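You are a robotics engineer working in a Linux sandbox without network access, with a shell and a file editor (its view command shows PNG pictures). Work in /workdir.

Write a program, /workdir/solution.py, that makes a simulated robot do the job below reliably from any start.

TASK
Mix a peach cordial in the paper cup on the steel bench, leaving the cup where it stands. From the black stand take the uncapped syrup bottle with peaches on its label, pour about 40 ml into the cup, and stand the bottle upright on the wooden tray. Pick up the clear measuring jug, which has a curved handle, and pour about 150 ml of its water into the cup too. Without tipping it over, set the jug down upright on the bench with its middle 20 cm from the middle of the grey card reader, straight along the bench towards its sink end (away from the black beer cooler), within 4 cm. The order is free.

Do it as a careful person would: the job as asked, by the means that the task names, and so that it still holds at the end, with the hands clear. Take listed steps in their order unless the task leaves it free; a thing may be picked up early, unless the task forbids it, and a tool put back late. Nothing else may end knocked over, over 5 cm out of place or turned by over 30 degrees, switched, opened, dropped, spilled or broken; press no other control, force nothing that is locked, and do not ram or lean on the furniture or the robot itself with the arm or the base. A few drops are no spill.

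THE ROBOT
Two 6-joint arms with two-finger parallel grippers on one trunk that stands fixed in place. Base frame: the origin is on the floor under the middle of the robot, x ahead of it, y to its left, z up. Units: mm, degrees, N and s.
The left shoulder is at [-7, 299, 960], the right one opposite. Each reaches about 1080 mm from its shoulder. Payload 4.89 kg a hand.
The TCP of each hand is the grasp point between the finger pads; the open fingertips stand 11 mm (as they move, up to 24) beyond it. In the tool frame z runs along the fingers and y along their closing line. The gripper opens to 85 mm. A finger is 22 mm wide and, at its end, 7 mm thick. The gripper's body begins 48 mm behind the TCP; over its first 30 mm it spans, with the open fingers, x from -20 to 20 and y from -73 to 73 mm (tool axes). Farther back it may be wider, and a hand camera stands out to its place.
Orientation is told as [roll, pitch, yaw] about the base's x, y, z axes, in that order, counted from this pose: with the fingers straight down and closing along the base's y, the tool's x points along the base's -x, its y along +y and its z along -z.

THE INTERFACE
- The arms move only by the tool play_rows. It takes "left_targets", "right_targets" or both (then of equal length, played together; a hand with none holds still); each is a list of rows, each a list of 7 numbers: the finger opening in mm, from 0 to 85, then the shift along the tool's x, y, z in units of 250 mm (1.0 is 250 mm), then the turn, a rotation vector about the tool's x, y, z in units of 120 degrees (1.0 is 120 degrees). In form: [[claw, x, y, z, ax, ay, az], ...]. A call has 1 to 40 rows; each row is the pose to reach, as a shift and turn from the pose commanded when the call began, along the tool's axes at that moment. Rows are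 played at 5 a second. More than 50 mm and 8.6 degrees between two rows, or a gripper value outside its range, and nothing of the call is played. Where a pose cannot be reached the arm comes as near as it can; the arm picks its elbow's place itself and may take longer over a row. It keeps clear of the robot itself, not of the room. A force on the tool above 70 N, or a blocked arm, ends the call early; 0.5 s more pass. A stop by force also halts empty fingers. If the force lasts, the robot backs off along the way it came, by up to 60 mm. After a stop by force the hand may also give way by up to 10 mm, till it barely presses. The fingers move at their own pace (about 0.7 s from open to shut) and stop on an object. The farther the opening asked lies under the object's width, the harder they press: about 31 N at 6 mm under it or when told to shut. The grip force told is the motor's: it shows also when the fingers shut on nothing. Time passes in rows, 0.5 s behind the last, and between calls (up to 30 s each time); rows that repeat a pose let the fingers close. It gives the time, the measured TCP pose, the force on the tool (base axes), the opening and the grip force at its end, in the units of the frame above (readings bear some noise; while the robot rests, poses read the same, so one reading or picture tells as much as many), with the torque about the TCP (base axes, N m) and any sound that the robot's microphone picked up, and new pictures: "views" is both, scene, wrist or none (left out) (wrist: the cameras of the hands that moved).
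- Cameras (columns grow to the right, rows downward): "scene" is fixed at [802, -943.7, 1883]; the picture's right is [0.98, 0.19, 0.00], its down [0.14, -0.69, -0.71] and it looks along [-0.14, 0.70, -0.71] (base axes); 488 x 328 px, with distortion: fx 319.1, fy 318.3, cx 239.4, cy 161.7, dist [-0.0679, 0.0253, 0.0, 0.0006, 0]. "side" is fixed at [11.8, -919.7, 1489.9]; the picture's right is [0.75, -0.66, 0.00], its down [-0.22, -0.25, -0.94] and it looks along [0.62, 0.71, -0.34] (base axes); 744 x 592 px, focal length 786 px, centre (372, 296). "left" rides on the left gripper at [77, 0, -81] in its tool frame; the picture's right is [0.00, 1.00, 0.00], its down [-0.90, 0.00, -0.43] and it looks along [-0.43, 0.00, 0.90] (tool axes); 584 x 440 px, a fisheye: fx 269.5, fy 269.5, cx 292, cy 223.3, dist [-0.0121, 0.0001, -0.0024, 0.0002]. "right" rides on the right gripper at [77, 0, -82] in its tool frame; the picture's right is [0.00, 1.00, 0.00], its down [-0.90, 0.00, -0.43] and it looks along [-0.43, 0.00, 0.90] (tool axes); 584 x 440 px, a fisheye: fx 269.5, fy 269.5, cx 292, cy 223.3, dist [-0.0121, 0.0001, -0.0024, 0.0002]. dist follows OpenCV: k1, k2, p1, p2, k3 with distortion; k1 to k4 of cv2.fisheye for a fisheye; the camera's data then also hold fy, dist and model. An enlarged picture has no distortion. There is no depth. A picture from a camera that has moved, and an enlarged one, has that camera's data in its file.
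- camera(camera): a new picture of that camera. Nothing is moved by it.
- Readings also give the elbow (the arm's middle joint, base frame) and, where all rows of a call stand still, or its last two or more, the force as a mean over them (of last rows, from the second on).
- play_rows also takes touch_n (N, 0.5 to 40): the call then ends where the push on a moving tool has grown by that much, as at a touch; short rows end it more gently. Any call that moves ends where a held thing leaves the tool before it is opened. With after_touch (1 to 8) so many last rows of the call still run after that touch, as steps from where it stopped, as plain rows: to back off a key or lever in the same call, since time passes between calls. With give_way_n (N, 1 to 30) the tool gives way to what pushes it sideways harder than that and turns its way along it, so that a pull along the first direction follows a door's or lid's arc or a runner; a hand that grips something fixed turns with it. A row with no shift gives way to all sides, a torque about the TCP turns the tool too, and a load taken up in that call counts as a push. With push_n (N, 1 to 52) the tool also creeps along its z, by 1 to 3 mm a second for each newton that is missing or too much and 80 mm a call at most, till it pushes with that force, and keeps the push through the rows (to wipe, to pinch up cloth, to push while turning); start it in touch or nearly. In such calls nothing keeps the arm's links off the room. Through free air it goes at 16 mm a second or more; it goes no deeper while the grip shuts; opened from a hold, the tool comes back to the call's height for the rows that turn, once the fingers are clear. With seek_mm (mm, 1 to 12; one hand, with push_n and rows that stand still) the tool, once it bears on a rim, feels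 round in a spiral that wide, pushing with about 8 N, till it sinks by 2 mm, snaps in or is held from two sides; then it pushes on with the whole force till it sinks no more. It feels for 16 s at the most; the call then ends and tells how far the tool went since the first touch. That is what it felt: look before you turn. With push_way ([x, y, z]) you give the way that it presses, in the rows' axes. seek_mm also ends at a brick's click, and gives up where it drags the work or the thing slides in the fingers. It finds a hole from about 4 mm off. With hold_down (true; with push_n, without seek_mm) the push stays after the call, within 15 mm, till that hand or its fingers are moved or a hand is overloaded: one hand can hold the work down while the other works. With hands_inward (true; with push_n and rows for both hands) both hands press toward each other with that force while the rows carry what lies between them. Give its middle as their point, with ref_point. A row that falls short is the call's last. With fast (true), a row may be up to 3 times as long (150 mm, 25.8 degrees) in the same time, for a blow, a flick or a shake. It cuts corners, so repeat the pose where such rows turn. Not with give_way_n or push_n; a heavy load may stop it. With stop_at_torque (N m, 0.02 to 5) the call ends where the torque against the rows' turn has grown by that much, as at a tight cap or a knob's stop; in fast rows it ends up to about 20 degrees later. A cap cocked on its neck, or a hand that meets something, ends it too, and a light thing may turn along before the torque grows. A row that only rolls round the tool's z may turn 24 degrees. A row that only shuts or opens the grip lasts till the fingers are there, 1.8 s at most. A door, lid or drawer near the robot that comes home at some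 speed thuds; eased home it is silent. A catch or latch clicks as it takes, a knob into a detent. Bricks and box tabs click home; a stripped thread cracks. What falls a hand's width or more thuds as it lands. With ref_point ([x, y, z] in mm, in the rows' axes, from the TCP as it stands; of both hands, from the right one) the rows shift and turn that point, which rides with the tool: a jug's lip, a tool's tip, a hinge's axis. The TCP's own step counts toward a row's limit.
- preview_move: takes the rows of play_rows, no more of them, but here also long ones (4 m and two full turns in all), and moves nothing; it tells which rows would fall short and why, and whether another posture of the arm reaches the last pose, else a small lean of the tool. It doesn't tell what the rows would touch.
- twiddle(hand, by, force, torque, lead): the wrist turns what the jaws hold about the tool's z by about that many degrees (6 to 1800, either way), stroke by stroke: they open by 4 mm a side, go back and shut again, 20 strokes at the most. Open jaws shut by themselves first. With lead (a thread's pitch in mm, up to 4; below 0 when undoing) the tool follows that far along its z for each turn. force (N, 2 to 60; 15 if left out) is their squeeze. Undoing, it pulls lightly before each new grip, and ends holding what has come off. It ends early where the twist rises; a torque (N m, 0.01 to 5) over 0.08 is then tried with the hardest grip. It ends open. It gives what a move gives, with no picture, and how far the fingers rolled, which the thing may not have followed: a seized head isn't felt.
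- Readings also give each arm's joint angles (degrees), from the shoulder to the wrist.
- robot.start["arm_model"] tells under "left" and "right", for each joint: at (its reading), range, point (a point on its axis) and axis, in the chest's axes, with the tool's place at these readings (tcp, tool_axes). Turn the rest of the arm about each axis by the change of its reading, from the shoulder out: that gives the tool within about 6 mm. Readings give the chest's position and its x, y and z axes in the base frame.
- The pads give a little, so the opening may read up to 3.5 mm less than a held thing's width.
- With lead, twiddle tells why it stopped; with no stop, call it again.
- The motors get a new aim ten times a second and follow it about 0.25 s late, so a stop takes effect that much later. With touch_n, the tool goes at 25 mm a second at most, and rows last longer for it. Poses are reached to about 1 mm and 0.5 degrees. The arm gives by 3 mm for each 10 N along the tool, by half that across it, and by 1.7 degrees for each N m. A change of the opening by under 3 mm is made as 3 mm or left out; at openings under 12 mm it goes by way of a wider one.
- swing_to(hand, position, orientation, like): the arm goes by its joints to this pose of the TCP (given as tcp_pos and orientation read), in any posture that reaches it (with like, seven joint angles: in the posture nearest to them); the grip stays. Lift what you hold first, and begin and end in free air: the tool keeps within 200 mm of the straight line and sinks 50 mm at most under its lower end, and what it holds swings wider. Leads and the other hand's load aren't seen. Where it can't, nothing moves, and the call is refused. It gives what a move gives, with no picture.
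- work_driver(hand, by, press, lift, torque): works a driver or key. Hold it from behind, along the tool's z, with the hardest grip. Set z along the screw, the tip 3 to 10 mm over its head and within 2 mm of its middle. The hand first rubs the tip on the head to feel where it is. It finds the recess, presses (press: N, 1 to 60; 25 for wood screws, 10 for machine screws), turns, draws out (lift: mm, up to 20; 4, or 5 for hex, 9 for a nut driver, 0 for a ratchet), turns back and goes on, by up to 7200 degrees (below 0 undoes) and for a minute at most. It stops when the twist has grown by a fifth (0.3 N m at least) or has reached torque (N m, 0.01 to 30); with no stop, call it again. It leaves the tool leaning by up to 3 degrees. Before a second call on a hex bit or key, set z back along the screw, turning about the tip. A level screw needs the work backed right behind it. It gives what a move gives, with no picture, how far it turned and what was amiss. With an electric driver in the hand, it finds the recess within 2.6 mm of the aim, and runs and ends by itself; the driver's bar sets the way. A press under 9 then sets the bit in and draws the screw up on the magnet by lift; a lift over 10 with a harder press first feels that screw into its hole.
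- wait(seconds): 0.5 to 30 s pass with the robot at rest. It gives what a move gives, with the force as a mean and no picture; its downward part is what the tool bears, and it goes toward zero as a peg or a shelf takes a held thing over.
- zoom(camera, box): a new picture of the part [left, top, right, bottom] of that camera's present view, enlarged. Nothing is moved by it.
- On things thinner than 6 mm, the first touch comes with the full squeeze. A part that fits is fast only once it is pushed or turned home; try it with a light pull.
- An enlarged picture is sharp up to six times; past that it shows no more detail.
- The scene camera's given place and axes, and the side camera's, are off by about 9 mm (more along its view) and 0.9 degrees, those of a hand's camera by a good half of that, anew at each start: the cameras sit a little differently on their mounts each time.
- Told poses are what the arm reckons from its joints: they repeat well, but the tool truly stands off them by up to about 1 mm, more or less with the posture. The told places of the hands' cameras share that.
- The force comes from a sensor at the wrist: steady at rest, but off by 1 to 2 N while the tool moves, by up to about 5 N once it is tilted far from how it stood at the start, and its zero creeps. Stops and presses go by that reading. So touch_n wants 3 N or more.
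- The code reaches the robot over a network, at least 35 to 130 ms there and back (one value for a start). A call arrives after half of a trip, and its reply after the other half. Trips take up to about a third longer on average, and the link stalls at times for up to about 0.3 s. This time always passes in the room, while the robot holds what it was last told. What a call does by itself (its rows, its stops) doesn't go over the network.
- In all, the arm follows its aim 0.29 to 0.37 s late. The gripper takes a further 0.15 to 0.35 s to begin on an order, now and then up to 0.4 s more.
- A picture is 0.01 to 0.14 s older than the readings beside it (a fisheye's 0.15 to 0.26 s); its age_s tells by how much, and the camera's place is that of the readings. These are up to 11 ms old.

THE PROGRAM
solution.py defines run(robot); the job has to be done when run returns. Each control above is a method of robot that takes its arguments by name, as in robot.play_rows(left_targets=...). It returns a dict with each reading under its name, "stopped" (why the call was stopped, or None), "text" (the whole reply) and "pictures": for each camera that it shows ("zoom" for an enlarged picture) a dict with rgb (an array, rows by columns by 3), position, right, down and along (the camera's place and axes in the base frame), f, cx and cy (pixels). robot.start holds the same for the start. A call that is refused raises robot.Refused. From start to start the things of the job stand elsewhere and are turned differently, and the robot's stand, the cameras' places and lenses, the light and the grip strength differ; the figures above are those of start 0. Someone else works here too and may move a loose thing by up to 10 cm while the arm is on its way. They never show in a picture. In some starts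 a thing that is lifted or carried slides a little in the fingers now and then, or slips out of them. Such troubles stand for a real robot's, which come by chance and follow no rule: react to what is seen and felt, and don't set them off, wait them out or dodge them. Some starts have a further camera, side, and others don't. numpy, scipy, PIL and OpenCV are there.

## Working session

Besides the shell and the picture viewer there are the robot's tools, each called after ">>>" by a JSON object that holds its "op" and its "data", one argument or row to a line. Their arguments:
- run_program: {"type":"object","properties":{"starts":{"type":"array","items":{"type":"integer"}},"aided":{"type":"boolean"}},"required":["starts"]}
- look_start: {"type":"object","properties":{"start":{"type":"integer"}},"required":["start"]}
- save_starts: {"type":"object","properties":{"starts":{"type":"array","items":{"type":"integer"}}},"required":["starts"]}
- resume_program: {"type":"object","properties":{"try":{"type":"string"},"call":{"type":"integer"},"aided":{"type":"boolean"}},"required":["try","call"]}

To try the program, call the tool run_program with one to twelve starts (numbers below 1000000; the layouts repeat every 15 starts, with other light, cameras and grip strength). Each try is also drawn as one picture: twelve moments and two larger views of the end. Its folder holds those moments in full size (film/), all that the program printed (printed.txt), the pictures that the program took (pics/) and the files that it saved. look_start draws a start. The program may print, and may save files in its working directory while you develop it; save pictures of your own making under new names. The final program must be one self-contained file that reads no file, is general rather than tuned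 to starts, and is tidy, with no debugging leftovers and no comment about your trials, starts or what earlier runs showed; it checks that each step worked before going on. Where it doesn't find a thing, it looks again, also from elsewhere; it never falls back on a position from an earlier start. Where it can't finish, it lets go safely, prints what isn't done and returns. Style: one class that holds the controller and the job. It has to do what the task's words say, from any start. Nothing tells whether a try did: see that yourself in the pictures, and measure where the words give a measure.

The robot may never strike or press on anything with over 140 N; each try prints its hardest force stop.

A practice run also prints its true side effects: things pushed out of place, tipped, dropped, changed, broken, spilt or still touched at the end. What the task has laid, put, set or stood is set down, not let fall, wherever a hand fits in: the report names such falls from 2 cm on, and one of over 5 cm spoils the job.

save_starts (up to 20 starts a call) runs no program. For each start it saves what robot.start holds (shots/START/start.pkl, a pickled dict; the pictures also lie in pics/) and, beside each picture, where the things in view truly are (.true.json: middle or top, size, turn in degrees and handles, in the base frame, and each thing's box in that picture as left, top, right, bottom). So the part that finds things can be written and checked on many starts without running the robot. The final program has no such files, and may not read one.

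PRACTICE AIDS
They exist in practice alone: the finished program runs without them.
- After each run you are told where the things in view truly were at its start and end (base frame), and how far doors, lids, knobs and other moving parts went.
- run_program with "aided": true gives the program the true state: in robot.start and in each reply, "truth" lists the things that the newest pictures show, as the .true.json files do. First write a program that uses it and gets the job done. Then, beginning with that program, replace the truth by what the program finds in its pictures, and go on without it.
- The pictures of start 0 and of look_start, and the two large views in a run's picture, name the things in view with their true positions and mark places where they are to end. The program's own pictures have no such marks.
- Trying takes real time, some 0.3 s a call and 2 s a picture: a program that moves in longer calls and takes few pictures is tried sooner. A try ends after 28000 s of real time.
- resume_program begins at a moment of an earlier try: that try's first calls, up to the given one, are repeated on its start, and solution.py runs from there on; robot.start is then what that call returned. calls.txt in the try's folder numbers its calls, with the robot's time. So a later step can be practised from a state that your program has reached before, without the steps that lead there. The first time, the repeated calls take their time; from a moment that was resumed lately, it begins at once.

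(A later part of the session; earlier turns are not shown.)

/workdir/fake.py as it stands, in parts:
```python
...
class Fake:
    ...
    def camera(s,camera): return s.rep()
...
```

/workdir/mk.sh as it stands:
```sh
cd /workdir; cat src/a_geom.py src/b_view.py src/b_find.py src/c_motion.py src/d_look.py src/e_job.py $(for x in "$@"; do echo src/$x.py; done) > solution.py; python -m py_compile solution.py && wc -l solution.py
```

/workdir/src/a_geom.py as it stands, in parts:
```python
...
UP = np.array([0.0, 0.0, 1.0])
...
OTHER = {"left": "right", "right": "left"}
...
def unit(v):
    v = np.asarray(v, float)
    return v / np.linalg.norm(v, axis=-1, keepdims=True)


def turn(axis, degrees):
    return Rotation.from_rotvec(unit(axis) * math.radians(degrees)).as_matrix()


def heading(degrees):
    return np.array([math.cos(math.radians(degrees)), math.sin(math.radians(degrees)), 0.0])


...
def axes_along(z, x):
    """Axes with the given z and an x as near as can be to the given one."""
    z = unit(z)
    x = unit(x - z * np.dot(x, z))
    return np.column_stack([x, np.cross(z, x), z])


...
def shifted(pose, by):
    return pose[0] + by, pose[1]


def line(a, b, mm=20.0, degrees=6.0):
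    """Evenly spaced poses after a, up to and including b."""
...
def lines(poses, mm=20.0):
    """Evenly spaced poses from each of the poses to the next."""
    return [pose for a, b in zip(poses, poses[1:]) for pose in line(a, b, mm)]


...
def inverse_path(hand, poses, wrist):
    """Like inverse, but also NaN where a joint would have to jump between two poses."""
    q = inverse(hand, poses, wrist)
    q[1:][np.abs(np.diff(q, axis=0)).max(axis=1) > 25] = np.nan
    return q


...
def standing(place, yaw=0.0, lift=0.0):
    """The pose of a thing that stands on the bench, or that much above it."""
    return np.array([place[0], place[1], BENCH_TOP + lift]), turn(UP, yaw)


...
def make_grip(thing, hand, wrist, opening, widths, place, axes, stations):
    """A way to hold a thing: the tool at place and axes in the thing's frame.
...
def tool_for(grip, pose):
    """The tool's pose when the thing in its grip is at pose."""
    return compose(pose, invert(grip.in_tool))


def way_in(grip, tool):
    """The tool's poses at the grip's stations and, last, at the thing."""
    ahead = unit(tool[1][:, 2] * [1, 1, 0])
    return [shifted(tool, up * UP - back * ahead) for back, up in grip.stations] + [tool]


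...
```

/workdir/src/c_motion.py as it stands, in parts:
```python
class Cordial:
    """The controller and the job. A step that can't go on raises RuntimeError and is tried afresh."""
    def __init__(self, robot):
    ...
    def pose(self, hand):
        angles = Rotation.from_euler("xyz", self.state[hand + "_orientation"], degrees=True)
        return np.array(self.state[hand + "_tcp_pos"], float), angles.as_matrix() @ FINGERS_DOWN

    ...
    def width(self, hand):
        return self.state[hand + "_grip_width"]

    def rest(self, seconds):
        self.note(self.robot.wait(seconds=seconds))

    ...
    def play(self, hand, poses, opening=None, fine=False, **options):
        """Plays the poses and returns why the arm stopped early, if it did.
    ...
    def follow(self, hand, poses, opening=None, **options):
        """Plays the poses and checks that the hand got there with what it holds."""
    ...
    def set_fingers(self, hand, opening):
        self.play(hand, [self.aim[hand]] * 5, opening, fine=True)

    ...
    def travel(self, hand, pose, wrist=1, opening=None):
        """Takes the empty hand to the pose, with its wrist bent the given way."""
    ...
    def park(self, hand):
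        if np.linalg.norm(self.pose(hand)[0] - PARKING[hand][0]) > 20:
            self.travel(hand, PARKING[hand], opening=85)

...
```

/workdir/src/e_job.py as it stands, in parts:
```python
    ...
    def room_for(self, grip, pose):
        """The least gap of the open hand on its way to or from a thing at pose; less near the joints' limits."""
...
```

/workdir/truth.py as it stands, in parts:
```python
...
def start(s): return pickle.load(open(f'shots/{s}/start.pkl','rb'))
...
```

```bash
cd /workdir && cat src/e_job.py src/z_debug.py
```

```text
    # ---- Picking up and setting down

    def room_for(self, grip, pose):
        """The least gap of the open hand on its way to or from a thing at pose; less near the joints' limits."""
        stops = way_in(grip, tool_for(grip, pose))
        joints = inverse_path(grip.hand, [stops[0], *lines(stops, 45), shifted(stops[-1], LIFT * UP)], grip.wrist)
        if np.isnan(joints).any():
            return -math.inf
        leeway = min(np.abs(joints[:, :, None] - JOINT_RANGE).min(), np.abs(joints[:, 4]).min() - 5)
        gaps = self.clearances(grip.hand, joints, opening=grip.opening, touching=(grip.thing,),
                               other=parked_body(OTHER[grip.hand]))
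        return min(gaps.min(), 2.5 * leeway)

    def grasps(self, grips, pose):
        """The grips that have room at a thing, the best first: the room, the grip and the thing's pose for it."""
        poses = [pose] if grips[0].thing == "jug" else [(pose[0], turn(UP, yaw)) for yaw in range(-120, 121, 10)]
        rated = [(min(self.room_for(grip, turned), 45) - 3 * rank, grip, turned)
                 for rank, grip in enumerate(grips) for turned in poses]
        return sorted((grasp for grasp in rated if grasp[0] > 9),
                      key=lambda grasp: 0.05 * abs(bearing(grasp[2][1][:, 0])) * (len(poses) > 1) - grasp[0])

    def pick(self, grips):
        """Takes a thing with the best of the grips and lifts it a little."""
        name, hand = grips[0].thing, grips[0].hand

        def choose():
            for _, grip, pose in self.grasps(grips, self.things[name]):
                return grip, pose, way_in(grip, tool_for(grip, pose))[0]
            raise RuntimeError(f"there is no room to take the {name}")

        self.park(OTHER[hand])
        grip, pose, ready = choose()
        self.inspect(hand, name, grip.wrist, inverse(hand, [ready], grip.wrist)[0])
        grip, pose, ready = choose()
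        self.travel(hand, ready, grip.wrist, grip.opening)
        for station in range(len(grip.stations)):
            self.confirm(hand, name)
            pose = self.things[name] if name == "jug" else (self.things[name][0], pose[1])
            if station == len(grip.stations) - 1:
                self.reaching[hand] = grip
            self.follow(hand, line(self.pose(hand), way_in(grip, tool_for(grip, pose))[station + 1], 15), touch_n=6)
        empty = self.bearing_force(hand)
        self.set_fingers(hand, 0)
        self.held[hand] = SimpleNamespace(kind=self.reaching.pop(hand), **vars(grip))
        del self.things[name]
        if not self.has_hold(hand):
            raise RuntimeError(f"the {hand} hand has missed the {name}")
        self.follow(hand, line(self.pose(hand), shifted(self.pose(hand), LIFT * UP), 8))
        self.weight = self.bearing_force(hand) - empty
        if self.weight < 1.2 or not self.has_hold(hand):
            raise RuntimeError(f"the {name} hasn't come up with the hand")

    def put(self, hand, choices):
        """Carries the load to the best of the choices (cost, pose) and stands it there."""
        grip, start = self.held[hand], self.load_pose(hand)
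        self.park(OTHER[hand])
        rated = []
        for cost, pose in choices:
            room = self.room_for(grip, pose)
            if room > 10:
                joints = inverse(hand, [tool_for(grip, pose)], grip.wrist)
                room = min(room, self.clearances(hand, joints, grip)[0])
            if room > 10:
                rated.append((cost - min(room, 45) + 0.08 * np.linalg.norm(joints - self.joints(hand)), pose))
        best = [pose for _, pose in sorted(rated, key=lambda choice: choice[0])]
        for margin, pose in itertools.product((26, 16), best[:15:3]):
            path = self.carry_path(grip, start, shifted(pose, LIFT * UP), margin)
            if path:
                self.follow(hand, path)
                return self.set_down(hand, pose)
        raise RuntimeError(f"there is no way to set the {grip.thing} down")

    def set_down(self, hand, pose):
        """Lowers the load till its weight is taken off the hand, and lets go."""
        name, hanging = self.held[hand].thing, self.bearing_force(hand)
        lowest = shifted(tool_for(self.held[hand], pose), -14 * UP)
        for _ in range(4):
            self.play(hand, line(self.pose(hand), lowest, 3), touch_n=4)
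            if hanging - self.bearing_force(hand) > 1.6 or not self.has_hold(hand):
                break
        else:
            raise RuntimeError(f"the {name} finds nothing to stand on")
        self.release(hand)
        self.confirm(hand, name)

    def release(self, hand):
        """Opens the hand and draws it back from what it holds, has lost or was reaching for."""
        if hand in self.held:
            place, axes = self.load_pose(hand)
            grip = self.reaching[hand] = self.held.pop(hand)
            self.things[grip.thing] = standing(place, bearing(axes[:, 0]), self.floor(place) - BENCH_TOP)
        grip = self.reaching[hand]
        self.set_fingers(hand, grip.opening)
        if self.width(hand) < grip.opening - 4:
            raise RuntimeError(f"the {hand} hand doesn't open")
        stops = way_in(grip, self.pose(hand))[::-1]
        del self.reaching[hand]
        if self.path_clearance(hand, lines(stops), grip.wrist, touching=(grip.thing,)) < 5:
            stops = stops[:2]
        self.follow(hand, lines(stops, 12))

    def put_aside(self, hand, grips=(), towards=None):
        """Stands the load on a free spot of the bench; with grips, where one of them has room to take it."""
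        here = self.load_pose(hand)[0]
        places = level_grid((90, 620, -800, -70), BENCH_TOP, 45).reshape(-1, 3) @ self.room[1].T + self.room[0]
        gaps = self.room_gaps(places + 20 * UP, JUG_RADIUS)
        costs = 0.07 * cdist(places, [here, here if towards is None else towards]).sum(axis=1) - 0.4 * np.minimum(gaps, 70)
        choices = []
        for i in [i for i in np.argsort(costs) if gaps[i] > 15][:30]:
            for yaw in range(0, 360, 20):
                pose = standing(places[i], yaw)
                if yaw == 0 or self.held[hand].thing == "jug":
                    rooms = [room for room, _, _ in self.grasps(grips, pose)] if grips else [0]
                choices += [(costs[i] - room, pose) for room in rooms[:1]]
        self.put(hand, choices)

    def fetch(self, grips, helpers):
        """Gets a thing into one of the grips. Where none of them has room, one of the helpers moves it first."""
        if "right" in self.held and any(self.held["right"].kind is grip for grip in grips):
            return
        if not self.held and not self.grasps(grips, self.things[grips[0].thing]):
            self.pick(helpers)
        for hand in list(self.held):
            starts = [plan.start[0] for plan in self.plan_pours(grips[0])[:1]]
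            self.put_aside(hand, grips, *starts)
        self.pick(grips)

    # ---- Pouring

    def plan_pours(self, grip):
        """Ways to pour, the best first: the heading, the vessel's turn about its axis, the pose to watch from."""
        name, cup = grip.thing, self.things["cup"]
        tilts = np.linspace(0, POURING[name].most, 22)
        pours = []
        for way, spin in itertools.product(range(0, 360, 10), (90, -90) if name == "bottle" else (180,)):
            q = inverse_path("right", [tool_for(grip, pour_pose(name, cup, way, spin, tilt)) for tilt in tilts], grip.wrist)
            if not np.isnan(q).any():
                gap = min(self.clearances("right", q, grip, other=None, touching=("cup", name)).min(),
                          self.clearances("right", q, grip, other=None, touching=(name,)).min() + 15)
                if gap > 20:
                    pours.append((min(gap, 35) + 0.1 * min(q[:, 2].min(), 40), way, spin, q))
        slant, target = (25, cup[0] + 30 * UP) if name == "bottle" else (34, cup[0] + 55 * UP)
        eyes = [target + far * (turn(heading(side + 90), slant) @ UP)
                for side in range(0, 360, 15) for far in (340, 420, 500) for _ in range(8)]
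        watches = [camera_pose(eye, target, 45 * i) for i, eye in enumerate(eyes)]
        joints = inverse("left", watches, 1)
        gaps = self.clearances("left", joints, opening=85, other=None, touching=(name,))
        free = np.flatnonzero(gaps > 20)
        if not len(free):
            return []
        eyes = np.array(eyes)[free]
        watching = arm_spheres("left", joints[free], finger_spheres(85))
        wall = target - 28 * unit((eyes - target) * [1, 1, 0])
        sights = wall[:, None] + (eyes - wall)[:, None] * np.linspace(0.1, 1, 20)[:, None]
        plans = []
        for merit, way, spin, q in pours:
            centres, radii = arm_spheres("right", q, np.vstack([finger_spheres(grip.widths[1]), load_spheres(grip)]))
            apart = np.min([gaps_between(*watching, part[None], radii) for part in centres[::2]], axis=0) - 10
            seen = np.min([gaps_between(sights, np.zeros(20), part[None], radii) for part in centres[-7:]], axis=0)
            totals = merit + np.minimum(np.minimum(gaps[free], apart), 45) + 0.7 * np.minimum(seen, 25)
            totals = np.where((apart > 12) & (seen > 6), totals - 0.05 * np.linalg.norm(eyes - target, axis=1), -99)
            if totals.max() > -99:
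                plans.append(SimpleNamespace(merit=totals.max(), way=way, spin=spin, tilt=0.0, watch=watches[free[totals.argmax()]],
                                             start=pour_pose(name, cup, way, spin, 0)))
        return sorted(plans, key=lambda plan: -plan.merit)

    def bring_to_cup(self):
        """Carries the vessel up to the cup and sets the left hand to watch."""
        grip = self.held["right"]
        self.inspect("left", "cup")
        self.park("left")
        here = self.load_pose("right")
        plans = sorted(self.plan_pours(grip), key=lambda plan: 0.1 * np.linalg.norm(plan.start[0] - here[0]) - plan.merit)
        for margin, plan in itertools.product((26, 16), plans[:4]):
            path = self.carry_path(grip, here, plan.start, margin)
            if path:
                break
        else:
            raise RuntimeError(f"there is no way to pour from the {grip.thing}")
        self.follow("right", path)
        self.travel("left", plan.watch)
        self.confirm("left", "cup")
        self.pouring = plan

    def tilt_to(self, tilt):
        grip, pouring = self.held["right"], self.pouring
        tilts = np.linspace(pouring.tilt, tilt, math.ceil(abs(tilt - pouring.tilt) / 4) + 1)[1:] if tilt != pouring.tilt else [tilt]
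        poses = [tool_for(grip, pour_pose(grip.thing, self.things["cup"], pouring.way, pouring.spin, t)) for t in tilts]
        pouring.tilt = tilt
        self.follow("right", lines([self.aim["right"]] + poses, 30), fine=True)

    def read_cup(self):
        """The ml in the cup, or None if its level can't be made out."""
        view = self.look("left", self.things["cup"][0] + 80 * UP, 85)
        cup, score = fit_cup(view, self.things["cup"], (4, 2))
        if score < SIGHTS["cup"].score:
            raise RuntimeError("the cup isn't where it was")
        level, clear = cup_level(view, cup, self.level - 5, POURING[self.held["right"].thing].edge)
        if clear > 0.5:
            self.level = level
        return cup_volume(self.level) if clear > 0.5 or self.level == CUP_FLOOR else None

    def sip(self, rule, tilt, goal):
        """Pours for a while from the tilt on, ever slower towards the goal, and returns the tilt it got to."""
        readings = []
        for _ in range(16):
            self.tilt_to(tilt)
            volume = self.read_cup()
            if volume is None:
                break
            readings.append((self.state["clock"], volume))
            (then, earlier), now = readings[-3:][0], readings[-1][0]
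            rate = max(volume - earlier, 0) / max(now - then, 1)
            if volume + 1.3 * rate > goal - rule.slack / 2:
                break
            step = np.clip((goal - volume - 3 * rate) / rule.ml_per_degree, 0.25 if rate < 0.7 else -1, rule.step)
            tilt = min(tilt + step, rule.most)
        return tilt

    def pour(self, goal):
        """Pours from the vessel in the right hand till the cup holds the goal."""
        self.bring_to_cup()
        name = self.held["right"].thing
        rule = POURING[name]
        tilt = rule.dry[0] - rule.dry[1] * self.weight
        for _ in range(14):
            self.tilt_to(max(tilt - 8, 1))
            self.rest(2.0)
            volume = self.read_cup()
            if volume is None:
                raise RuntimeError("the level in the cup can't be read")
            if volume > goal - rule.slack:
                return self.stop_pouring()
            tilt = self.sip(rule, tilt, goal) - 1.2
        raise RuntimeError(f"the {name} gives no more")

    def stop_pouring(self):
        try:
            self.tilt_to(0.0)
        finally:
            self.pouring = None

    # ---- The job

    def get_ready(self):
        for hand in OTHER:
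            place, axes = start = self.pose(hand)
            back = (np.array([min(place[0], 300), place[1], max(place[2], 1300)]), axes)
            self.follow(hand, lines([start, back, PARKING[hand]], 35), 85)

    def add_syrup(self):
        self.fetch([BODY_GRIP], NECK_GRIPS)
        self.pour(SYRUP_ML)
        self.syrup = cup_volume(self.level)

    def stand_bottle_on_tray(self):
        self.fetch([BODY_GRIP], NECK_GRIPS)
        middle, axes = self.things["tray"]
        offsets = [np.array([x, y, 0]) for x in (0, -45, 45) for y in (0, -25, 25)]
        self.put("right", [(0.25 * np.linalg.norm(offset), standing(middle + axes @ offset, yaw, TRAY_FLOOR))
                           for offset in offsets for yaw in range(-100, 101, 10)])
        self.inspect("right", "tray")
        offset = compose(invert(self.things["tray"]), self.things["bottle"])[0]
        if (np.abs(offset[:2]) + BOTTLE_RADIUS + 12 > TRAY_HALF).any():
            raise RuntimeError("the bottle isn't on the tray")

    def add_water(self):
        self.fetch([grip for grip in HANDLE_GRIPS if self.plan_pours(grip)] or HANDLE_GRIPS, HANDLE_GRIPS)
        self.pour(self.syrup + WATER_ML)

    def jug_goal(self):
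        return self.things["reader"][0] - JUG_FROM_READER * self.room[1][:, 1]

    def stand_jug_by_reader(self):
        self.fetch(HANDLE_GRIPS, HANDLE_GRIPS)
        self.put("right", [(0, standing(self.jug_goal() - JUG_MIDDLE * heading(yaw), yaw)) for yaw in range(0, 360, 10)])
        self.inspect("right", "reader")
        self.inspect("right", "jug")
        place, axes = self.things["jug"]
        if np.linalg.norm((place + JUG_MIDDLE * axes[:, 0] - self.jug_goal())[:2]) > 22:
            raise RuntimeError("the jug stands off its place")

    def clear_hands(self):
        for hand in OTHER:
            self.park(hand)

    def recover(self, afresh):
        """Gets the hands clear of what they have missed or lost; afresh, also of what they still hold."""
        for hand in OTHER:
            if hand in self.reaching or (hand in self.held and not self.has_hold(hand)):
                self.release(hand)
        if self.pouring and "right" in self.held:
            self.stop_pouring()
        self.pouring = None
        for hand in list(self.held) * afresh:
            self.put_aside(hand)

    def attempt(self, step):
        """Tries a step several times and tells whether it worked."""
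        for count in range(6):
            try:
                if count:
                    self.recover(afresh=count == 3)
                step()
                return True
            except (RuntimeError, self.robot.Refused) as trouble:
                print(f"{step.__name__.replace('_', ' ')}: {trouble}")
        return False

    def run(self):
        steps = [self.get_ready, self.survey, self.add_syrup, self.stand_bottle_on_tray, self.add_water,
                 self.stand_jug_by_reader, self.clear_hands]
        while steps and self.attempt(steps[0]):
            steps.pop(0)
        if steps:
            self.attempt(self.let_go)
            print("Not done: " + ", ".join(step.__name__.replace("_", " ") for step in steps))
        else:
            print(f"Done: {self.syrup:.0f} ml of syrup and {cup_volume(self.level) - self.syrup:.0f} ml of water.")

    def let_go(self):
        self.recover(afresh=True)
        self.clear_hands()


def run(robot):
    Cordial(robot).run()


import time as _time
np.set_printoptions(precision=1,suppress=True,linewidth=200,legacy='1.25')
_N={'peach syrup bottle':'bottle','paper cup':'cup','serving tray':'tray','measuring jug':'jug'}
_T={}
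def _tp(t):
    p=np.array(t.get('centre') or t['top'],float)
    if t['name']=='measuring jug': p=p-14.7*heading(t['yaw'])
    return p
def _say(s,*a): print(f"[{s.state['clock']:.0f}]",*a)
def _wrap(name,after=None,before=None):
    f=getattr(Cordial,name)
    def g(s,*a,**k):
        if before: before(s,*a,**k)
        r=f(s,*a,**k)
        if after: after(s,r,*a,**k)
        return r
    g.__name__=name; setattr(Cordial,name,g)
def _note(s,r,reply):
    if reply.get('stopped') and 'as much as was asked' not in reply['stopped']: _say(s,'STOP',reply['stopped'][:150])
    if 'ound' in reply.get('text',''): _say(s,'SOUND',[l for l in reply['text'].split('\n') if 'sound' in l.lower()])
    for t in reply.get('truth') or []:
        n=_N.get(t['name'])
        if not n: continue
        held=[h for h in s.held if s.held[h].thing==n]
        if held:
            P=s.load_pose(held[0]); c=compose(P,(np.array([0,0,158.]) if n=='bottle' else np.array([14.7,0,72.]),np.eye(3)))[0]
            d=(np.array(t['centre'])-c)@P[1]; k='slid'+n
            if np.linalg.norm(d-_T.get(k,np.zeros(3)))>4: _say(s,'IN HAND',n,d,'tilt',t['tilt'],'told',round(math.degrees(math.acos(min(1,P[1][2,2])))),'z',round(P[0][2]-900),'w',s.width(held[0])); _T[k]=d
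        else:
            _T.pop('slid'+n,None)
            if n in _T and (np.linalg.norm(_tp(t)-_tp(_T[n]))>2.5 or abs(t.get('tilt',0)-_T[n].get('tilt',0))>2):
                _say(s,'MOVED',n,_tp(_T[n]),'->',_tp(t),'yaw',_T[n]['yaw'],t['yaw'],'tilt',t.get('tilt'),'tcp dist',[round(np.linalg.norm(s.pose(h)[0]-_tp(_T[n]))) for h in OTHER])
        _T[n]=t
_wrap('note',_note)
def _acc(s,r,name,pose,score):
    e=''
    if pose is not None:
        e=f"{pose[0][:2]} {bearing(pose[1][:,0]):.0f}"
        if name in _T: e+=f" err {(pose[0]-_tp(_T[name]))[:2]}"+(f" {wrap(bearing(pose[1][:,0])-_T[name]['yaw']):.0f}" if name in('jug','tray') else '')
    _say(s,'see',name,f'{score:.2f}',e,'' if r else 'REJECTED')
_wrap('accept',_acc)
_wrap('pick',lambda s,r,g:_say(s,'picked',g[0].thing,g[0].hand,'w',s.width(g[0].hand),'N',round(s.weight,1)))
_wrap('release',None,lambda s,h:_say(s,'release',h,s.load_pose(h)[0] if h in s.held else '',s.width(h)))
_wrap('bring_to_cup',lambda s,r:_say(s,'way',s.pouring.way,s.pouring.spin))
_cl=cup_level; _L={}
def cup_level(*a):
    r=_cl(*a); _L['r']=r; return r
_wrap('read_cup',lambda s,r:print(f"  {s.state['clock']:.1f} t{s.pouring.tilt:.1f} {'-' if r is None else round(r,1)} ({_L['r'][0]:.1f} {_L['r'][1]:.2f})",end=';'))
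_wrap('sip',lambda s,*a:print())
_wrap('stop_pouring',lambda s,*a:print())
_wrap('survey',lambda s,r:_say(s,'room',s.room[0],round(bearing(s.room[1][:,0]),1),'cpu',round(_time.process_time())))
_wrap('run',lambda s,r:_say(s,'end cpu',round(_time.process_time())))
```

```bash
cd /workdir && cat runs/013_start0/printed.txt | cut -c1-260 | head -150; wc -l runs/013_start0/calls.txt; head -5 runs/013_start0/calls.txt; ls runs/013_start0
```

```text
[38] see cup 0.75 [700.2 122.4] 0 err [1.2 1.4] 
[38] see jug 0.54 [ 575.7 -212.2] 4 err [0.3 0.9] -0 
[38] see reader 0.77 [697. -88.] 0 
[38] see tray 0.85 [ 965.9 -474.8] 90 err [5.9 0.2] -180 
[38] see bottle 0.52 [771.5 378.2] 0 err [ 5.5 -2.8] 
[38] room [411. 240.   0.] 0.0 cpu 11
[50] see bottle 0.81 [765.9 382.2] 0 err [-0.1  1.2] 
[52] see bottle 0.80 [765.3 382.4] 0 err [-0.7  1.4] 
[58] see bottle 0.79 [767.1 381.4] 0 err [1.1 0.4] 
[69] picked bottle left w 31.3 N 6.3
[83] release left [499.5 160.1 900.4] 31.3
[90] see bottle 0.86 [499.7 161.1] 0 err [1.7 1.1] 
[107] see bottle 0.82 [500.5 161.9] 0 err [2.5 1.9] 
[111] see bottle 0.85 [500.7 160.9] 0 err [2.7 0.9] 
[117] see bottle 0.85 [500.9 161.1] 0 err [2.9 1.1] 
[128] picked bottle right w 74.8 N 7.3
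[133] see cup 1.00 [700.4 121.6] 0 err [1.4 0.6] 
[148] see cup 0.87 [698.1 121.8] 0 err [-0.9  0.8] 
[148] way 340 90
  155.4 t80.3 0.0 (12.0 0.20);  156.9 t88.3 0.0 (7.4 0.22);  157.9 t89.0 0.0 (12.3 0.19);  158.9 t89.7 0.0 (8.1 0.21);  159.9 t90.4 0.0 (12.5 0.19);  160.9 t91.1 0.0 (8.1 0.21);  161.9 t91.8 0.0 (7.4 0.21);  162.9 t92.5 0.0 (7.5 0.21);  163.9 t93.2 0.0 (12.0 0
  176.1 t90.3 8.2 (8.9 0.57);  177.3 t98.3 8.9 (9.2 0.61);  178.3 t98.8 10.1 (9.6 0.76);  179.3 t99.3 16.5 (11.9 0.81);  180.3 t99.5 22.3 (13.9 0.79);  181.3 t99.5 28.8 (16.1 0.81);  182.3 t99.4 33.4 (17.7 0.83);
  186.3 t90.2 38.5 (19.3 0.67);
[221] release right [ 965.6 -473.8  909.4] 74.8
[228] see bottle 0.82 [ 966.6 -474. ] 0 err [2.6 0. ] 
[231] see tray 0.65 [ 964. -475.] 90 err [ 4. -0.] -180 REJECTED
[231] see tray 0.66 [ 966.2 -473. ] 91 err [6.2 2. ] -179 REJECTED
[235] see tray 0.60 [ 962.3 -474.6] 89 err [2.3 0.4] 179 REJECTED
[235] see tray 0.60 [ 962.9 -474.8] 90 err [2.9 0.2] 180 REJECTED
[239] see tray 0.65 [ 961.5 -474. ] 90 err [1.5 1. ] -180 REJECTED
[239] see tray 0.65 [ 962.  -474.4] 91 err [2.  0.6] -179 REJECTED
stand bottle on tray: the tray isn't found
[244] see bottle 0.82 [ 965.8 -475.2] 0 err [ 1.8 -1.2] 
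[247] see bottle 0.82 [ 967.6 -474.6] 0 err [ 3.6 -0.6] 
[252] see bottle 0.85 [ 968.2 -475.2] 0 err [ 4.2 -1.2] 
[263] picked bottle right w 74.5 N 5.6
[275] IN HAND bottle [-4.5 -0.5 -0. ] tilt 1 told 0 z 9 w 74.5
stand bottle on tray: the bottle finds nothing to stand on
[287] release right [ 965.4 -473.9  909.2] 74.5
[294] see bottle 0.82 [ 964.8 -473.3] 0 err [ 3.8 -0.3] 
[297] see tray 0.65 [ 961.5 -477.6] 90 err [ 1.5 -2.6] -180 REJECTED
[297] see tray 0.65 [ 961.1 -478.3] 90 err [ 1.1 -3.3] 180 REJECTED
[300] see tray 0.56 [ 964.3 -477.5] 89 err [ 4.3 -2.5] 179 REJECTED
[300] see tray 0.56 [ 964.5 -478. ] 89 err [ 4.5 -3. ] 179 REJECTED
[303] see tray 0.62 [ 962.2 -478.4] 92 err [ 2.2 -3.4] -178 REJECTED
[303] see tray 0.62 [ 962.1 -477.4] 91 err [ 2.1 -2.4] -179 REJECTED
stand bottle on tray: the tray isn't found
[307] see bottle 0.82 [ 964.8 -473.7] 0 err [ 3.8 -0.7] 
[310] see bottle 0.82 [ 963.8 -473.5] 0 err [ 2.8 -0.5] 
[315] see bottle 0.84 [ 964.8 -473.7] 0 err [ 3.8 -0.7] 
[326] picked bottle right w 73.6 N 6.3
[334] release right [ 965.9 -474.9  908.3] 73.6
[341] see bottle 0.82 [ 964.1 -475.1] 0 err [ 2.1 -1.1] 
[344] see tray 0.62 [ 962.5 -476.4] 90 err [ 2.5 -1.4] 180 REJECTED
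[344] see tray 0.62 [ 962.2 -476.4] 90 err [ 2.2 -1.4] 180 REJECTED
[347] see tray 0.66 [ 962.  -476.2] 91 err [ 2.  -1.2] -179 REJECTED
[347] see tray 0.66 [ 962.3 -476.9] 92 err [ 2.3 -1.9] -178 REJECTED
[352] see tray 0.69 [ 960.8 -479.1] 90 err [ 0.8 -4.1] -180 REJECTED
[352] see tray 0.69 [ 960.6 -479.1] 90 err [ 0.6 -4.1] -180 REJECTED
stand bottle on tray: the tray isn't found
[357] see bottle 0.83 [ 966.9 -475.1] 0 err [ 4.9 -1.1] 
[360] see bottle 0.82 [ 966.3 -474.5] 0 err [ 4.3 -0.5] 
[365] see bottle 0.85 [ 967.3 -475.1] 0 err [ 5.3 -1.1] 
[374] IN HAND bottle [-4.1  0.5  0.4] tilt 0 told 0 z 39 w 73.6
[376] picked bottle right w 73.6 N 5.9
[384] release right [ 966.1 -474.4  909. ] 73.6
[391] see bottle 0.83 [ 965.1 -474.6] 0 err [ 4.1 -0.6] 
[394] see tray 0.66 [ 961.2 -476.1] 90 err [ 1.2 -1.1] 180 REJECTED
[394] see tray 0.66 [ 960.9 -476.8] 89 err [ 0.9 -1.8] 179 REJECTED
[398] see tray 0.62 [ 962.  -476.8] 90 err [ 2.  -1.8] 180 REJECTED
[398] see tray 0.62 [ 962.6 -478.4] 90 err [ 2.6 -3.4] 180 REJECTED
[400] see tray 0.66 [ 962.7 -477.8] 90 err [ 2.7 -2.8] 180 REJECTED
[400] see tray 0.67 [ 962.7 -478.2] 90 err [ 2.7 -3.2] 180 REJECTED
stand bottle on tray: the tray isn't found
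[404] see bottle 0.82 [ 964.7 -474.2] 0 err [ 3.7 -0.2] 
[407] see bottle 0.82 [ 964.1 -474.4] 0 err [ 3.1 -0.4] 
[412] see bottle 0.84 [ 964.7 -475. ] 0 err [ 3.7 -1. ] 
[422] IN HAND bottle [-4.1  0.5  0.4] tilt 0 told 0 z 39 w 73.3
[423] picked bottle right w 73.3 N 4.7
[431] release right [ 965.2 -475.   909.3] 73.3
[438] see bottle 0.82 [ 965.4 -475.2] 0 err [ 4.4 -0.2] 
[441] see tray 0.69 [ 962.1 -474.1] 91 err [2.1 0.9] -179 REJECTED
[441] see tray 0.69 [ 962.6 -476.8] 90 err [ 2.6 -1.8] -180 REJECTED
[445] see tray 0.65 [ 960.8 -475.1] 91 err [ 0.8 -0.1] -179 REJECTED
[445] see tray 0.65 [ 960.1 -475.1] 91 err [ 0.1 -0.1] -179 REJECTED
[448] see tray 0.71 [ 961.5 -474.9] 90 err [1.5 0.1] -180 
[465] see jug 0.94 [ 576.6 -211.5] 3 err [1.2 1.5] -1 
[468] see jug 0.41 [ 577.4 -212.1] -5 err [2.  0.9] -9 
[473] see jug 0.31 [ 577.  -212.5] -5 err [1.7 0.6] -9 
[480] MOVED jug [ 574.3 -213.   972. ] -> [ 579.3 -211.8  973. ] yaw 4.0 3.0 tilt 0 tcp dist [646, 100]
[482] IN HAND jug [ 1.  11.2 -5.3] tilt 4 told 0 z 29 w 10.0
[483] picked jug right w 10.0 N 4.8
[487] see cup 0.92 [700.7 121.3] 0 err [1.7 0.3] 
[507] see cup 1.00 [699.4 119.3] 0 err [ 0.4 -1.7] 
[507] way 140 180
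  513.0 t46.3 38.2 (19.2 0.99);  514.2 t54.3 39.0 (19.5 0.99);  515.2 t55.3 39.0 (19.5 0.99);  516.2 t56.3 39.5 (19.7 0.99);  517.2 t57.3 - (23.8 0.39);
  521.4 t48.1 45.9 (21.8 0.99);  522.6 t56.1 45.7 (21.7 1.00);  523.6 t57.1 45.9 (21.8 1.00);  524.6 t58.1 50.7 (23.3 0.96);  525.6 t59.1 59.2 (26.0 0.93);  526.6 t60.1 72.9 (30.2 0.97);  527.6 t61.1 88.9 (35.0 0.94);  528.7 t62.0 106.9 (40.2 0.98);  529.7 t62
  542.0 t54.9 173.8 (58.0 0.99);  543.2 t62.9 174.1 (58.1 0.99);  544.2 t63.1 174.8 (58.2 0.99);  545.2 t63.3 174.8 (58.3 0.99);  546.2 t63.6 175.8 (58.5 0.99);  547.2 t63.8 176.5 (58.7 0.99);  548.2 t64.0 178.8 (59.2 0.99);  549.2 t64.0 180.8 (59.8 0.99);  55
  559.3 t55.3 187.9 (61.5 0.99);
[585] release right [ 692.4 -281.4  905.9] 10.0
[592] see jug 0.15 [ 695.9 -278. ] -44 err [-7.4 -2.1] 5 REJECTED
stand jug by reader: the jug isn't where it was
[595] see jug 0.99 [ 706.3 -275.4] -49 err [3.  0.5] -0 
[598] see jug 0.63 [ 705.6 -276.6] -48 err [ 2.2 -0.7] 1 
[604] see jug 0.30 [ 706.1 -275.6] -48 err [2.7 0.3] 1 
[611] MOVED jug [ 704.2 -274.1  972. ] -> [ 706.2 -276.1  973. ] yaw -48.0 -48.0 tilt 0 tcp dist [753, 99]
[614] picked jug right w 9.5 N 4.4
[626] release right [ 692.4 -282.4  904. ] 9.5
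[629] MOVED jug [ 692.6 -284.7  974. ] -> [ 690.9 -281.4  972. ] yaw -50.0 -52.0 tilt 0 tcp dist [754, 96]
[633] see jug 0.64 [ 692.9 -281.7] -51 err [ 2.  -0.3] 1 
[638] see reader 0.00  REJECTED
[638] see reader 0.87 [703. -88.] 2 
[638] see reader 0.00  REJECTED
[644] see reader 0.82 [704. -87.] -2 
[648] see jug 0.96 [ 693.9 -281.1] -53 err [2.9 0.3] -1 
Done: 38 ml of syrup and 149 ml of water.
[652] end cpu 37
447 runs/013_start0/calls.txt
1 2.3 s play_rows
2 4.0 s play_rows
3 5.4 s play_rows
4 6.4 s wait
5 6.5 s camera
calls.txt
film
film.png
pics
printed.txt
solution.py
```

```bash
cd /workdir && cat dev.py fake.py pics.py t4.py
```

```text
import glob,json,cv2,numpy as np,importlib,subprocess,sys,pickle,os
np.set_printoptions(precision=1,suppress=True,linewidth=200)
def build(*parts):
    src=''.join(open('src/'+p).read() for p in parts)
    open('_dev.py','w').write(src); import _dev; return _dev
def pic(f):
    c=json.load(open(f[:-4]+'.json')); c['rgb']=cv2.imread(f)[:,:,::-1].copy(); return c
def view(M,f,hand=None,opening=85,mount=None):
    p=pic(f); L=M.make_lens(p); mount=mount or L.pose; tool=M.compose(mount,M.invert((M.CAMERA_PLACE,M.CAMERA_AXES)))
    own=np.vstack([M.finger_spheres(opening),[(12,s*(opening/4+14),-50,21) for s in(-1,1)],M.HAND_SPHERES[:1]])
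    v=M.make_view(hand or ('left' if 'left' in f else 'right'),p,tool[0]+own[:,:3]@tool[1].T,own[:,3]+1); v.mount=mount; return v
def views(M,run,pat='*_[lr]*',hand=None,opening=85):
    return [view(M,f,hand,opening) for f in sorted(glob.glob(f'runs/{run}/pics/{pat}.png'))]
def grid(x0,x1,y0,y1,z,st):
    X,Y=np.meshgrid(np.arange(x0,x1,st),np.arange(y0,y1,st),indexing='ij'); return np.stack([X,Y,np.full_like(X,z)],-1).astype(float)
def save(f,im): cv2.imwrite(f,np.clip(im,0,255).astype(np.uint8)[...,::-1] if im.ndim==3 else np.clip(im,0,255).astype(np.uint8))
S8=[3,4,6,7,8,9,10,13]
def calibrated(M,s):
    V=views(M,f'011_start{s}'); f=f'v/cal{s}.pkl'
    if not os.path.exists(f): pickle.dump(M.mount_errors(V),open(f,'wb'))
    E=pickle.load(open(f,'rb'))
    C={h:np.median(np.vstack([v.tint[v.clear>0] for v in V if v.hand==h]),0) for h in E}
    for v in V: M.correct_view(v,E[v.hand],C[v.hand])
    return V
import numpy as np, warnings
from scipy.spatial.transform import Rotation
from truth import start,truth
READER={0:(698,-88),1:(582,-63),2:(588,-69),3:(678,-51),5:(563,-36),8:(605,171),10:(680,145),11:(629,-229),12:(591,-58),14:(486,-82),4:(949,29),6:(697,-11),7:(826,9),9:(738,49),13:(765,160)}
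class Refused(Exception): pass
class Fake:
    Refused=Refused
    def __init__(s,n,M):
        s.M=M; s.start=start(n); s.start['truth']=list(truth(n).values()); s.st=dict(s.start); s.calls=0; s.rows=0
        s.q={h:np.array(s.st[h+'_joint angles'])[[0,1,3,4,5,6]] for h in('left','right')}; s.w={'left':85.,'right':85.}; s.grasp=None
    def rep(s):
        for h in s.q:
            p,R,_=s.M.forward(h,s.q[h])
            with warnings.catch_warnings():
                warnings.simplefilter('ignore'); o=Rotation.from_matrix(R[0]@s.M.FINGERS_DOWN).as_euler('xyz',degrees=True)
            s.st.update({h+'_tcp_pos':list(p[0]),h+'_orientation':list(o),h+'_joint angles':list(np.insert(s.q[h],2,0)),h+'_grip_width':s.w[h],h+'_mean force':[0,0,0]})
        s.st['stopped']=None; s.calls+=1; return dict(s.st)
    def play_rows(s,**k):
        for h in s.q:
            rows=k.get(h+'_targets')
            if not rows: continue
            p,R,_=s.M.forward(h,s.q[h]); p=p[0];R=R[0]; last=(p,R); assert len(rows)<=40
            for r in rows:
                P=(p+R@np.array(r[1:4])*250,R@Rotation.from_rotvec(np.array(r[4:])*120,degrees=True).as_matrix())
                assert np.linalg.norm(P[0]-last[0])<=49 and s.M.angle_between(P[1],last[1])<8.4,('row too long',np.linalg.norm(P[0]-last[0]),s.M.angle_between(P[1],last[1]))
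                last=P; q=s.M.inverse(h,[P],1 if s.q[h][4]>0 else -1)
                assert not np.isnan(q).any(),('unreachable',h,P,s.q[h])
                assert np.abs(q[0]-s.q[h]).max()<35,('jump',q,s.q[h])
                s.q[h]=q[0]; s.rows+=1
            s.w[h]=rows[-1][0] if rows[-1][0]>0 else (s.grasp or (30 if h=='left' else 75))
        return s.rep()
    def swing_to(s,hand,position,orientation,like): s.q[hand]=np.array(like)[[0,1,3,4,5,6]]; return s.rep()
    def wait(s,seconds): return s.rep()
    def camera(s,camera): return s.rep()
    def zoom(s,camera,box): return s.rep()
def why(c,M,hand,q,opening=None,load='as held',touching=()):
    load=c.load_spheres(c.held.get(hand) if isinstance(load,str) else load)
    cen,rad=M.arm_spheres(hand,q,np.vstack([c.tool_spheres(hand,opening),load])); own=len(rad)-len(load)
    r=(cen-c.room[0])@c.room[1]; out=[]
    for n,b in M.FURNITURE.items():
        g=M.box_distance(r,[b])-rad
        if b[5]<=900: g=g[:,:own]
        out.append((round(g.min()),n,np.unravel_index(g.argmin(),g.shape)))
    for n,p in c.things.items():
        if n in touching: continue
        g=M.thing_distance(n,p,cen)-rad; out.append((round(g.min()),n,np.unravel_index(g.argmin(),g.shape)))
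    L=len(M.LINK_SPHERES)
    out.append((round(M.gaps_between(cen[:,L:],rad[L:],cen[:,:13],rad[:13]).min()+15),'self',()))
    o=c.body(M.OTHER[hand]); out.append((round(M.gaps_between(cen,rad,o[0][None],o[1]).min()-10),'other',()))
    print([(a,b,tuple(int(i) for i in d)) for a,b,d in sorted(out)[:4]])

def why(c,M,hand,q,grip=None,opening=None,touching=()):
    load=M.load_spheres(grip); opening=opening or (grip.widths[1] if grip else c.width(hand))
    cen,rad=M.arm_spheres(hand,q,np.vstack([M.finger_spheres(opening),load])); own=len(rad)-len(load)
    r=(cen-c.room[0])@c.room[1]; out=[]
    for n,b in c.furniture.items():
        g=M.box_distance(r,[b])-rad
        if b[5]<=900: g=g[:,:own]
        out.append((round(g.min()),n,np.unravel_index(g.argmin(),g.shape)))
    for n,p in c.things.items():
        if n in touching: continue
        g=M.thing_distance(n,p,cen)-rad; out.append((round(g.min()),n,np.unravel_index(g.argmin(),g.shape)))
    L=len(M.LINK_SPHERES)
    out.append((round(M.gaps_between(cen[:,L:],rad[L:],cen[:,:13],rad[:13]).min()+15),'self',()))
    o=c.body(M.OTHER[hand]); out.append((round(M.gaps_between(cen,rad,o[0][None],o[1]).min()-10),'other',()))
    print([(a,b,tuple(int(i) for i in d)) for a,b,d in sorted(out)[:4]], 'own',own)
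import sys,glob,cv2
from mont import mont
def show(run,pat='*',flip=False,cols=4,w=None,sel=None,out='v/a.png'):
    f=sorted(glob.glob(f'runs/{run}*/pics/{pat}.png'))
    if sel is not None: f=f[sel] if isinstance(sel,slice) else [f[i] for i in sel]
    ims=[]
    for x in f:
        im=cv2.imread(x)
        if flip: im=im[::-1,::-1].copy()
        cv2.putText(im,x.split('/')[-1][:-4],(5,20),0,0.6,(0,255,0),2); ims.append(im)
    mont(ims,out,cols,w)
from dev import *
import time,sys
from fake import *
PARTS=('a_geom.py','b_view.py','b_find.py','c_motion.py','d_look.py','e_job.py')
M=build(*PARTS)
class Dry(M.Cordial):
    def survey(s):
        T=truth(s.n); b=T['steel work bench']['top']; s.room=(np.array([b[0]-360,b[1]+750,0.]),np.eye(3))
        j=T['measuring jug']
        s.things=dict(cup=M.standing(T['paper cup']['centre']),bottle=M.standing(T['peach syrup bottle']['centre']),jug=M.standing(np.array(j['centre'])-14.7*M.heading(j['yaw']),j['yaw']),tray=M.standing(T['serving tray']['top'],T['serving tray']['yaw']),reader=M.standing(READER[s.n],45))
        first,last,*rest=s.furniture.pop('bottles'); s.furniture['farther bottles']=(403,680,102,185,900,1145); s.furniture['farther necks']=(422,660,121,166,900,1230)
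        if s.jit:
            rng=np.random.default_rng(s.jit)
            for name in ('cup','jug'):
                for _ in range(200):
                    p=s.things[name][0]+M.heading(rng.uniform(0,360))*rng.uniform(40,100); P=(p,M.turn(M.UP,rng.uniform(0,360)))
                    r=s.in_room(p); sp=M.LOAD_SPHERES['jug'] if name=='jug' else np.array([[0,0,40,45.]])
                    if 70<r[0]<620 and r[1]<-60 and s.room_gaps(P[0]+sp[:,:3]@P[1].T,sp[:,3],touching=(name,)).min()>25 and np.linalg.norm(p-s.jug_goal())>(130 if name=='cup' else 0): s.things[name]=P; break
    def look(s,*a): return None
    def find(s,*a): return True
    def confirm(s,*a): pass
    def check_load(s): pass
    def set_fingers(s,h,o):
        if o==0: s.robot.grasp=np.mean(s.reaching[h].widths)
        super().set_fingers(h,o)
    def bearing_force(s,h): s.f=getattr(s,'f',0)+1; return [0,6,6,0][(s.f-1)%4]
    def read_cup(s):
        s.level+=3; return M.cup_volume(s.level)
    def set_down(s,h,pose):
        s.log.append(f"put {s.held[h].thing} {pose[0][:2].round()} {M.bearing(pose[1][:,0]):.0f} room {s.room_for(s.held[h],pose):.0f}")
        s.f+=2; s.follow(h,M.line(s.pose(h),M.tool_for(s.held[h],pose))); s.release(h)
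    def follow(s,h,poses,*a,**k):
        if h in s.held and len(poses)>8 and not s.pouring:
            z=max(M.compose(p,s.held[h].in_tool)[0][2] for p in poses)-900; s.log.append(f"carry{len(poses)}z{z:.0f}")
        super().follow(h,poses,*a,**k)
    def stop_pouring(s):
        s.log.append(f"way {s.pouring.way},{s.pouring.spin}"); super().stop_pouring()
    def recover(s,afresh):
        s.f=2*(len(s.held)>0); super().recover(afresh)
if __name__=='__main__':
  jit=int(sys.argv[1])
  for n in map(int,sys.argv[2:]):
    f=Fake(n,M); c=Dry(f); c.n=n; c.log=[]; c.jit=jit and jit*100+n; t=time.time(); print('==',n); c.run(); print('   ',f.rows,'rows',round(time.time()-t),'s',' | '.join(c.log),flush=True)
```

```bash
cd /workdir && awk '$2>180 && $2<232' runs/013_start0/calls.txt | tr '\n' ';'; tail -3 runs/013_start0/calls.txt
cat > src/x_dump.py <<'EOF'


def run(robot):
    c = Cordial.__new__(Cordial)
    robot.start.setdefault("pictures", {})
    for h in OTHER:
        robot.start["pictures"][h] = robot.camera(camera=h)["pictures"][h]
    c.__init__(robot)
    c.room = (np.array([410., 240, 0]), np.eye(3))
    cup = standing((699, 121))
    c.things = dict(cup=cup, jug=standing((575, -213) if robot.start["clock"] < 400 else (693, -281), 4), bottle=standing((965, -474)), tray=standing((960, -475), 90), reader=standing((698, -88)))
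    c.park("right"); c.park("left")
    for yaw in (0, -20, 20, -40, 40):
        axes = axes_along(turn(UP, yaw) @ turn([0, 1, 0], 20) @ heading(0), UP)
        g = make_grip("cup", "left", 1, 85, (50, 84), (-3, 0, 62), axes, [(135, 110), (80, 20)])
        for w in (1, -1):
            g.wrist = w
            r = c.room_for(g, cup)
            print(yaw, w, r)
            if r > 8: break
        if r > 8: break
    stops = way_in(g, tool_for(g, cup))
    c.travel("left", stops[0], g.wrist, 85)
    c.follow("left", lines(stops, 12))
    c.set_fingers("left", 66)
    print(c.width("left"))
    p = shifted(c.pose("left"), 90 * UP)
    c.play("left", line(c.pose("left"), p, 10))
    ahead = unit(p[1][:, 2] * [1, 1, 0])
    for s in (1, -1):
        path = [(p[0], turn(ahead, s * a) @ p[1]) for a in range(5, 141, 5)]
        if not np.isnan(inverse_path("left", path, g.wrist)).any(): break
    print(c.play("left", path))
    c.rest(10)
    robot.camera(camera="scene")
EOF
sh mk.sh x_dump
```

```text
120 180.3 s play_rows;121 180.4 s zoom;122 181.3 s play_rows;123 181.4 s zoom;124 182.3 s play_rows;125 182.4 s zoom;126 183.7 s play_rows;127 186.3 s wait;128 186.4 s zoom;129 191.7 s play_rows;130 196.4 s play_rows;131 208.9 s play_rows;132 215.0 s play_rows;133 216.5 s wait;134 219.7 s play_rows;135 221.2 s wait;136 223.1 s play_rows;137 227.1 s play_rows;138 228.1 s wait;139 228.2 s zoom;140 230.0 s play_rows;141 231.1 s wait;142 231.1 s camera;143 231.2 s camera;445 647.6 s wait
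446 647.7 s zoom
447 652.5 s play_rows
1597 solution.py
```

>>> {"op": "resume_program", "data": {
  "try": "013_start0",
  "call": 139
}}

```text
start 0: the program ran to its end; ended at 285 s after 14 calls; force stops 0; side effects: paper cup tipped; spilled 47 ml or g; paper cup was pushed out of place; paper cup is still touched; something was spilt; picture: runs/014_start0/film.png
truly, at the start (base frame, mm): peach syrup bottle middle [766.0, 381.0, 1058.0], turned -48.0 degrees; paper cup middle [699.0, 121.0, 956.0], turned 103.0 degrees; serving tray top [960.0, -475.0, 909.0], turned -90.0 degrees; measuring jug middle [590.0, -212.0, 972.0], turned 4.0 degrees; steel work bench top [770.0, -510.0, 900.0], turned -90.0 degrees
truly, at the end (base frame, mm): peach syrup bottle middle [964.0, -474.0, 1067.0], turned -67.0 degrees; paper cup middle [699.0, 140.0, 1078.0], turned -106.0 degrees; serving tray top [960.0, -475.0, 909.0], turned -90.0 degrees; measuring jug middle [590.0, -212.0, 972.0], turned 4.0 degrees; steel work bench top [770.0, -510.0, 900.0], turned -90.0 degrees; card reader middle [698.0, -88.0, 926.0], turned -90.0 degrees; tall beer glass middle [688.0, 401.0, 979.0], turned 75.0 degrees; strawberry syrup bottle middle [851.0, 382.0, 1058.0], turned -28.0 degrees; syrup bottle cap middle [1000.0, 150.0, 913.0], turned -90.0 degrees; syrup bottle cap middle [851.0, 382.0, 1206.0], turned -28.0 degrees; lemon syrup bottle middle [936.0, 379.0, 1058.0], turned -40.0 degrees; syrup bottle cap middle [936.0, 379.0, 1206.0], turned -40.0 degrees; water stop cock middle [1102.0, 100.0, 1045.0], turned to 0.0 degrees (shut -90.0, open 0.0); grenadine syrup bottle middle [1021.0, 376.0, 1058.0], turned -70.0 degrees; syrup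 bottle cap middle [1021.0, 376.0, 1206.0], turned -70.0 degrees
truly, parts that move: chilled water tap handle turns from 0 (shut) to 48 (open) degrees: 0 at the start, 0 to 0 on the way, 0 at the end; card reader seven key slides from 0 (shut) to 2 (open) mm: -0 at the start, -0 to -0 on the way, -0 at the end; card reader four key slides from 0 (shut) to 2 (open) mm: -0 at the start, -0 to -0 on the way, -0 at the end; card reader one key slides from 0 (shut) to 2 (open) mm: -0 at the start, -0 to -0 on the way, -0 at the end; beer tap handle turns from 0 (shut) to 48 (open) degrees: 0 at the start, 0 to 0 on the way, 0 at the end; top drawer slides from 0 (shut) to 475 (open) mm: 0 at the start, 0 to 0 on the way, 0 at the end; spray bottle trigger turns from 0 (shut) to 20 (open) degrees: -0 at the start, -0 to -0 on the way, -0 at the end; dial turns from 0 (shut) to 355 (open) degrees: 0 at the start, 0 to 0 on the way, 0 at the end
0 1 -inf
0 -1 34.505332355400924
67.7
None
```

>>> {"op": "resume_program", "data": {
  "try": "013_start0",
  "call": 447
}}

```text
start 0: the program crashed; ended at 678 s after 9 calls; force stops 0; side effects: paper cup is still touched; picture: runs/015_start0/film.png
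truly, at the start (base frame, mm): peach syrup bottle middle [766.0, 381.0, 1058.0], turned -48.0 degrees; paper cup middle [699.0, 121.0, 956.0], turned 103.0 degrees; serving tray top [960.0, -475.0, 909.0], turned -90.0 degrees; measuring jug middle [590.0, -212.0, 972.0], turned 4.0 degrees; steel work bench top [770.0, -510.0, 900.0], turned -90.0 degrees
truly, at the end (base frame, mm): peach syrup bottle middle [961.0, -475.0, 1067.0], turned -72.0 degrees; paper cup middle [696.0, 121.0, 960.0], turned 102.0 degrees; serving tray top [960.0, -475.0, 909.0], turned -90.0 degrees; measuring jug middle [700.0, -293.0, 972.0], turned -52.0 degrees; steel work bench top [770.0, -510.0, 900.0], turned -90.0 degrees; card reader middle [698.0, -88.0, 926.0], turned -90.0 degrees; tall beer glass middle [688.0, 401.0, 979.0], turned 75.0 degrees; strawberry syrup bottle middle [851.0, 382.0, 1058.0], turned -28.0 degrees; syrup bottle cap middle [1000.0, 150.0, 913.0], turned -90.0 degrees; lemon syrup bottle middle [936.0, 379.0, 1058.0], turned -40.0 degrees; syrup bottle cap middle [851.0, 382.0, 1206.0], turned -28.0 degrees; water stop cock middle [1102.0, 100.0, 1045.0], turned to 0.0 degrees (shut -90.0, open 0.0); grenadine syrup bottle middle [1021.0, 376.0, 1058.0], turned -70.0 degrees; syrup bottle cap middle [936.0, 379.0, 1206.0], turned -40.0 degrees; braided beer hose middle [552.0, 462.0, 768.0]
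truly, parts that move: spray bottle trigger turns from 0 (shut) to 20 (open) degrees: -0 at the start, -0 to -0 on the way, -0 at the end; chilled water tap handle turns from 0 (shut) to 48 (open) degrees: 0 at the start, 0 to 0 on the way, 0 at the end; top drawer slides from 0 (shut) to 475 (open) mm: 0 at the start, 0 to 0 on the way, 0 at the end; dial turns from 0 (shut) to 355 (open) degrees: 0 at the start, 0 to 0 on the way, 0 at the end; second drawer slides from 0 (shut) to 475 (open) mm: 0 at the start, 0 to 0 on the way, 0 at the end; water stop cock turns from -90 (shut) to 0 (open) degrees: 0 at the start, 0 to 0 on the way, 0 at the end; beer tap handle turns from 0 (shut) to 48 (open) degrees: 0 at the start, 0 to 0 on the way, 0 at the end
0 1 -inf
0 -1 34.505332355400924
70.7
Traceback (most recent call last):
  File "solution.py", line 1595, in run
    print(c.play("left", path))
          ~~~~~~^^^^^^^^^^^^^^
  File "solution.py", line 929, in play
    reply = self.note(self.robot.play_rows(**{hand + "_targets": rows}, **options))
                      ~~~~~~~~~~~~~~~~~~~~^^^^^^^^^^^^^^^^^^^^^^^^^^^^^^^^^^^^^^^^
Refused: row 1 steps farther than a row can; nothing moved
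```

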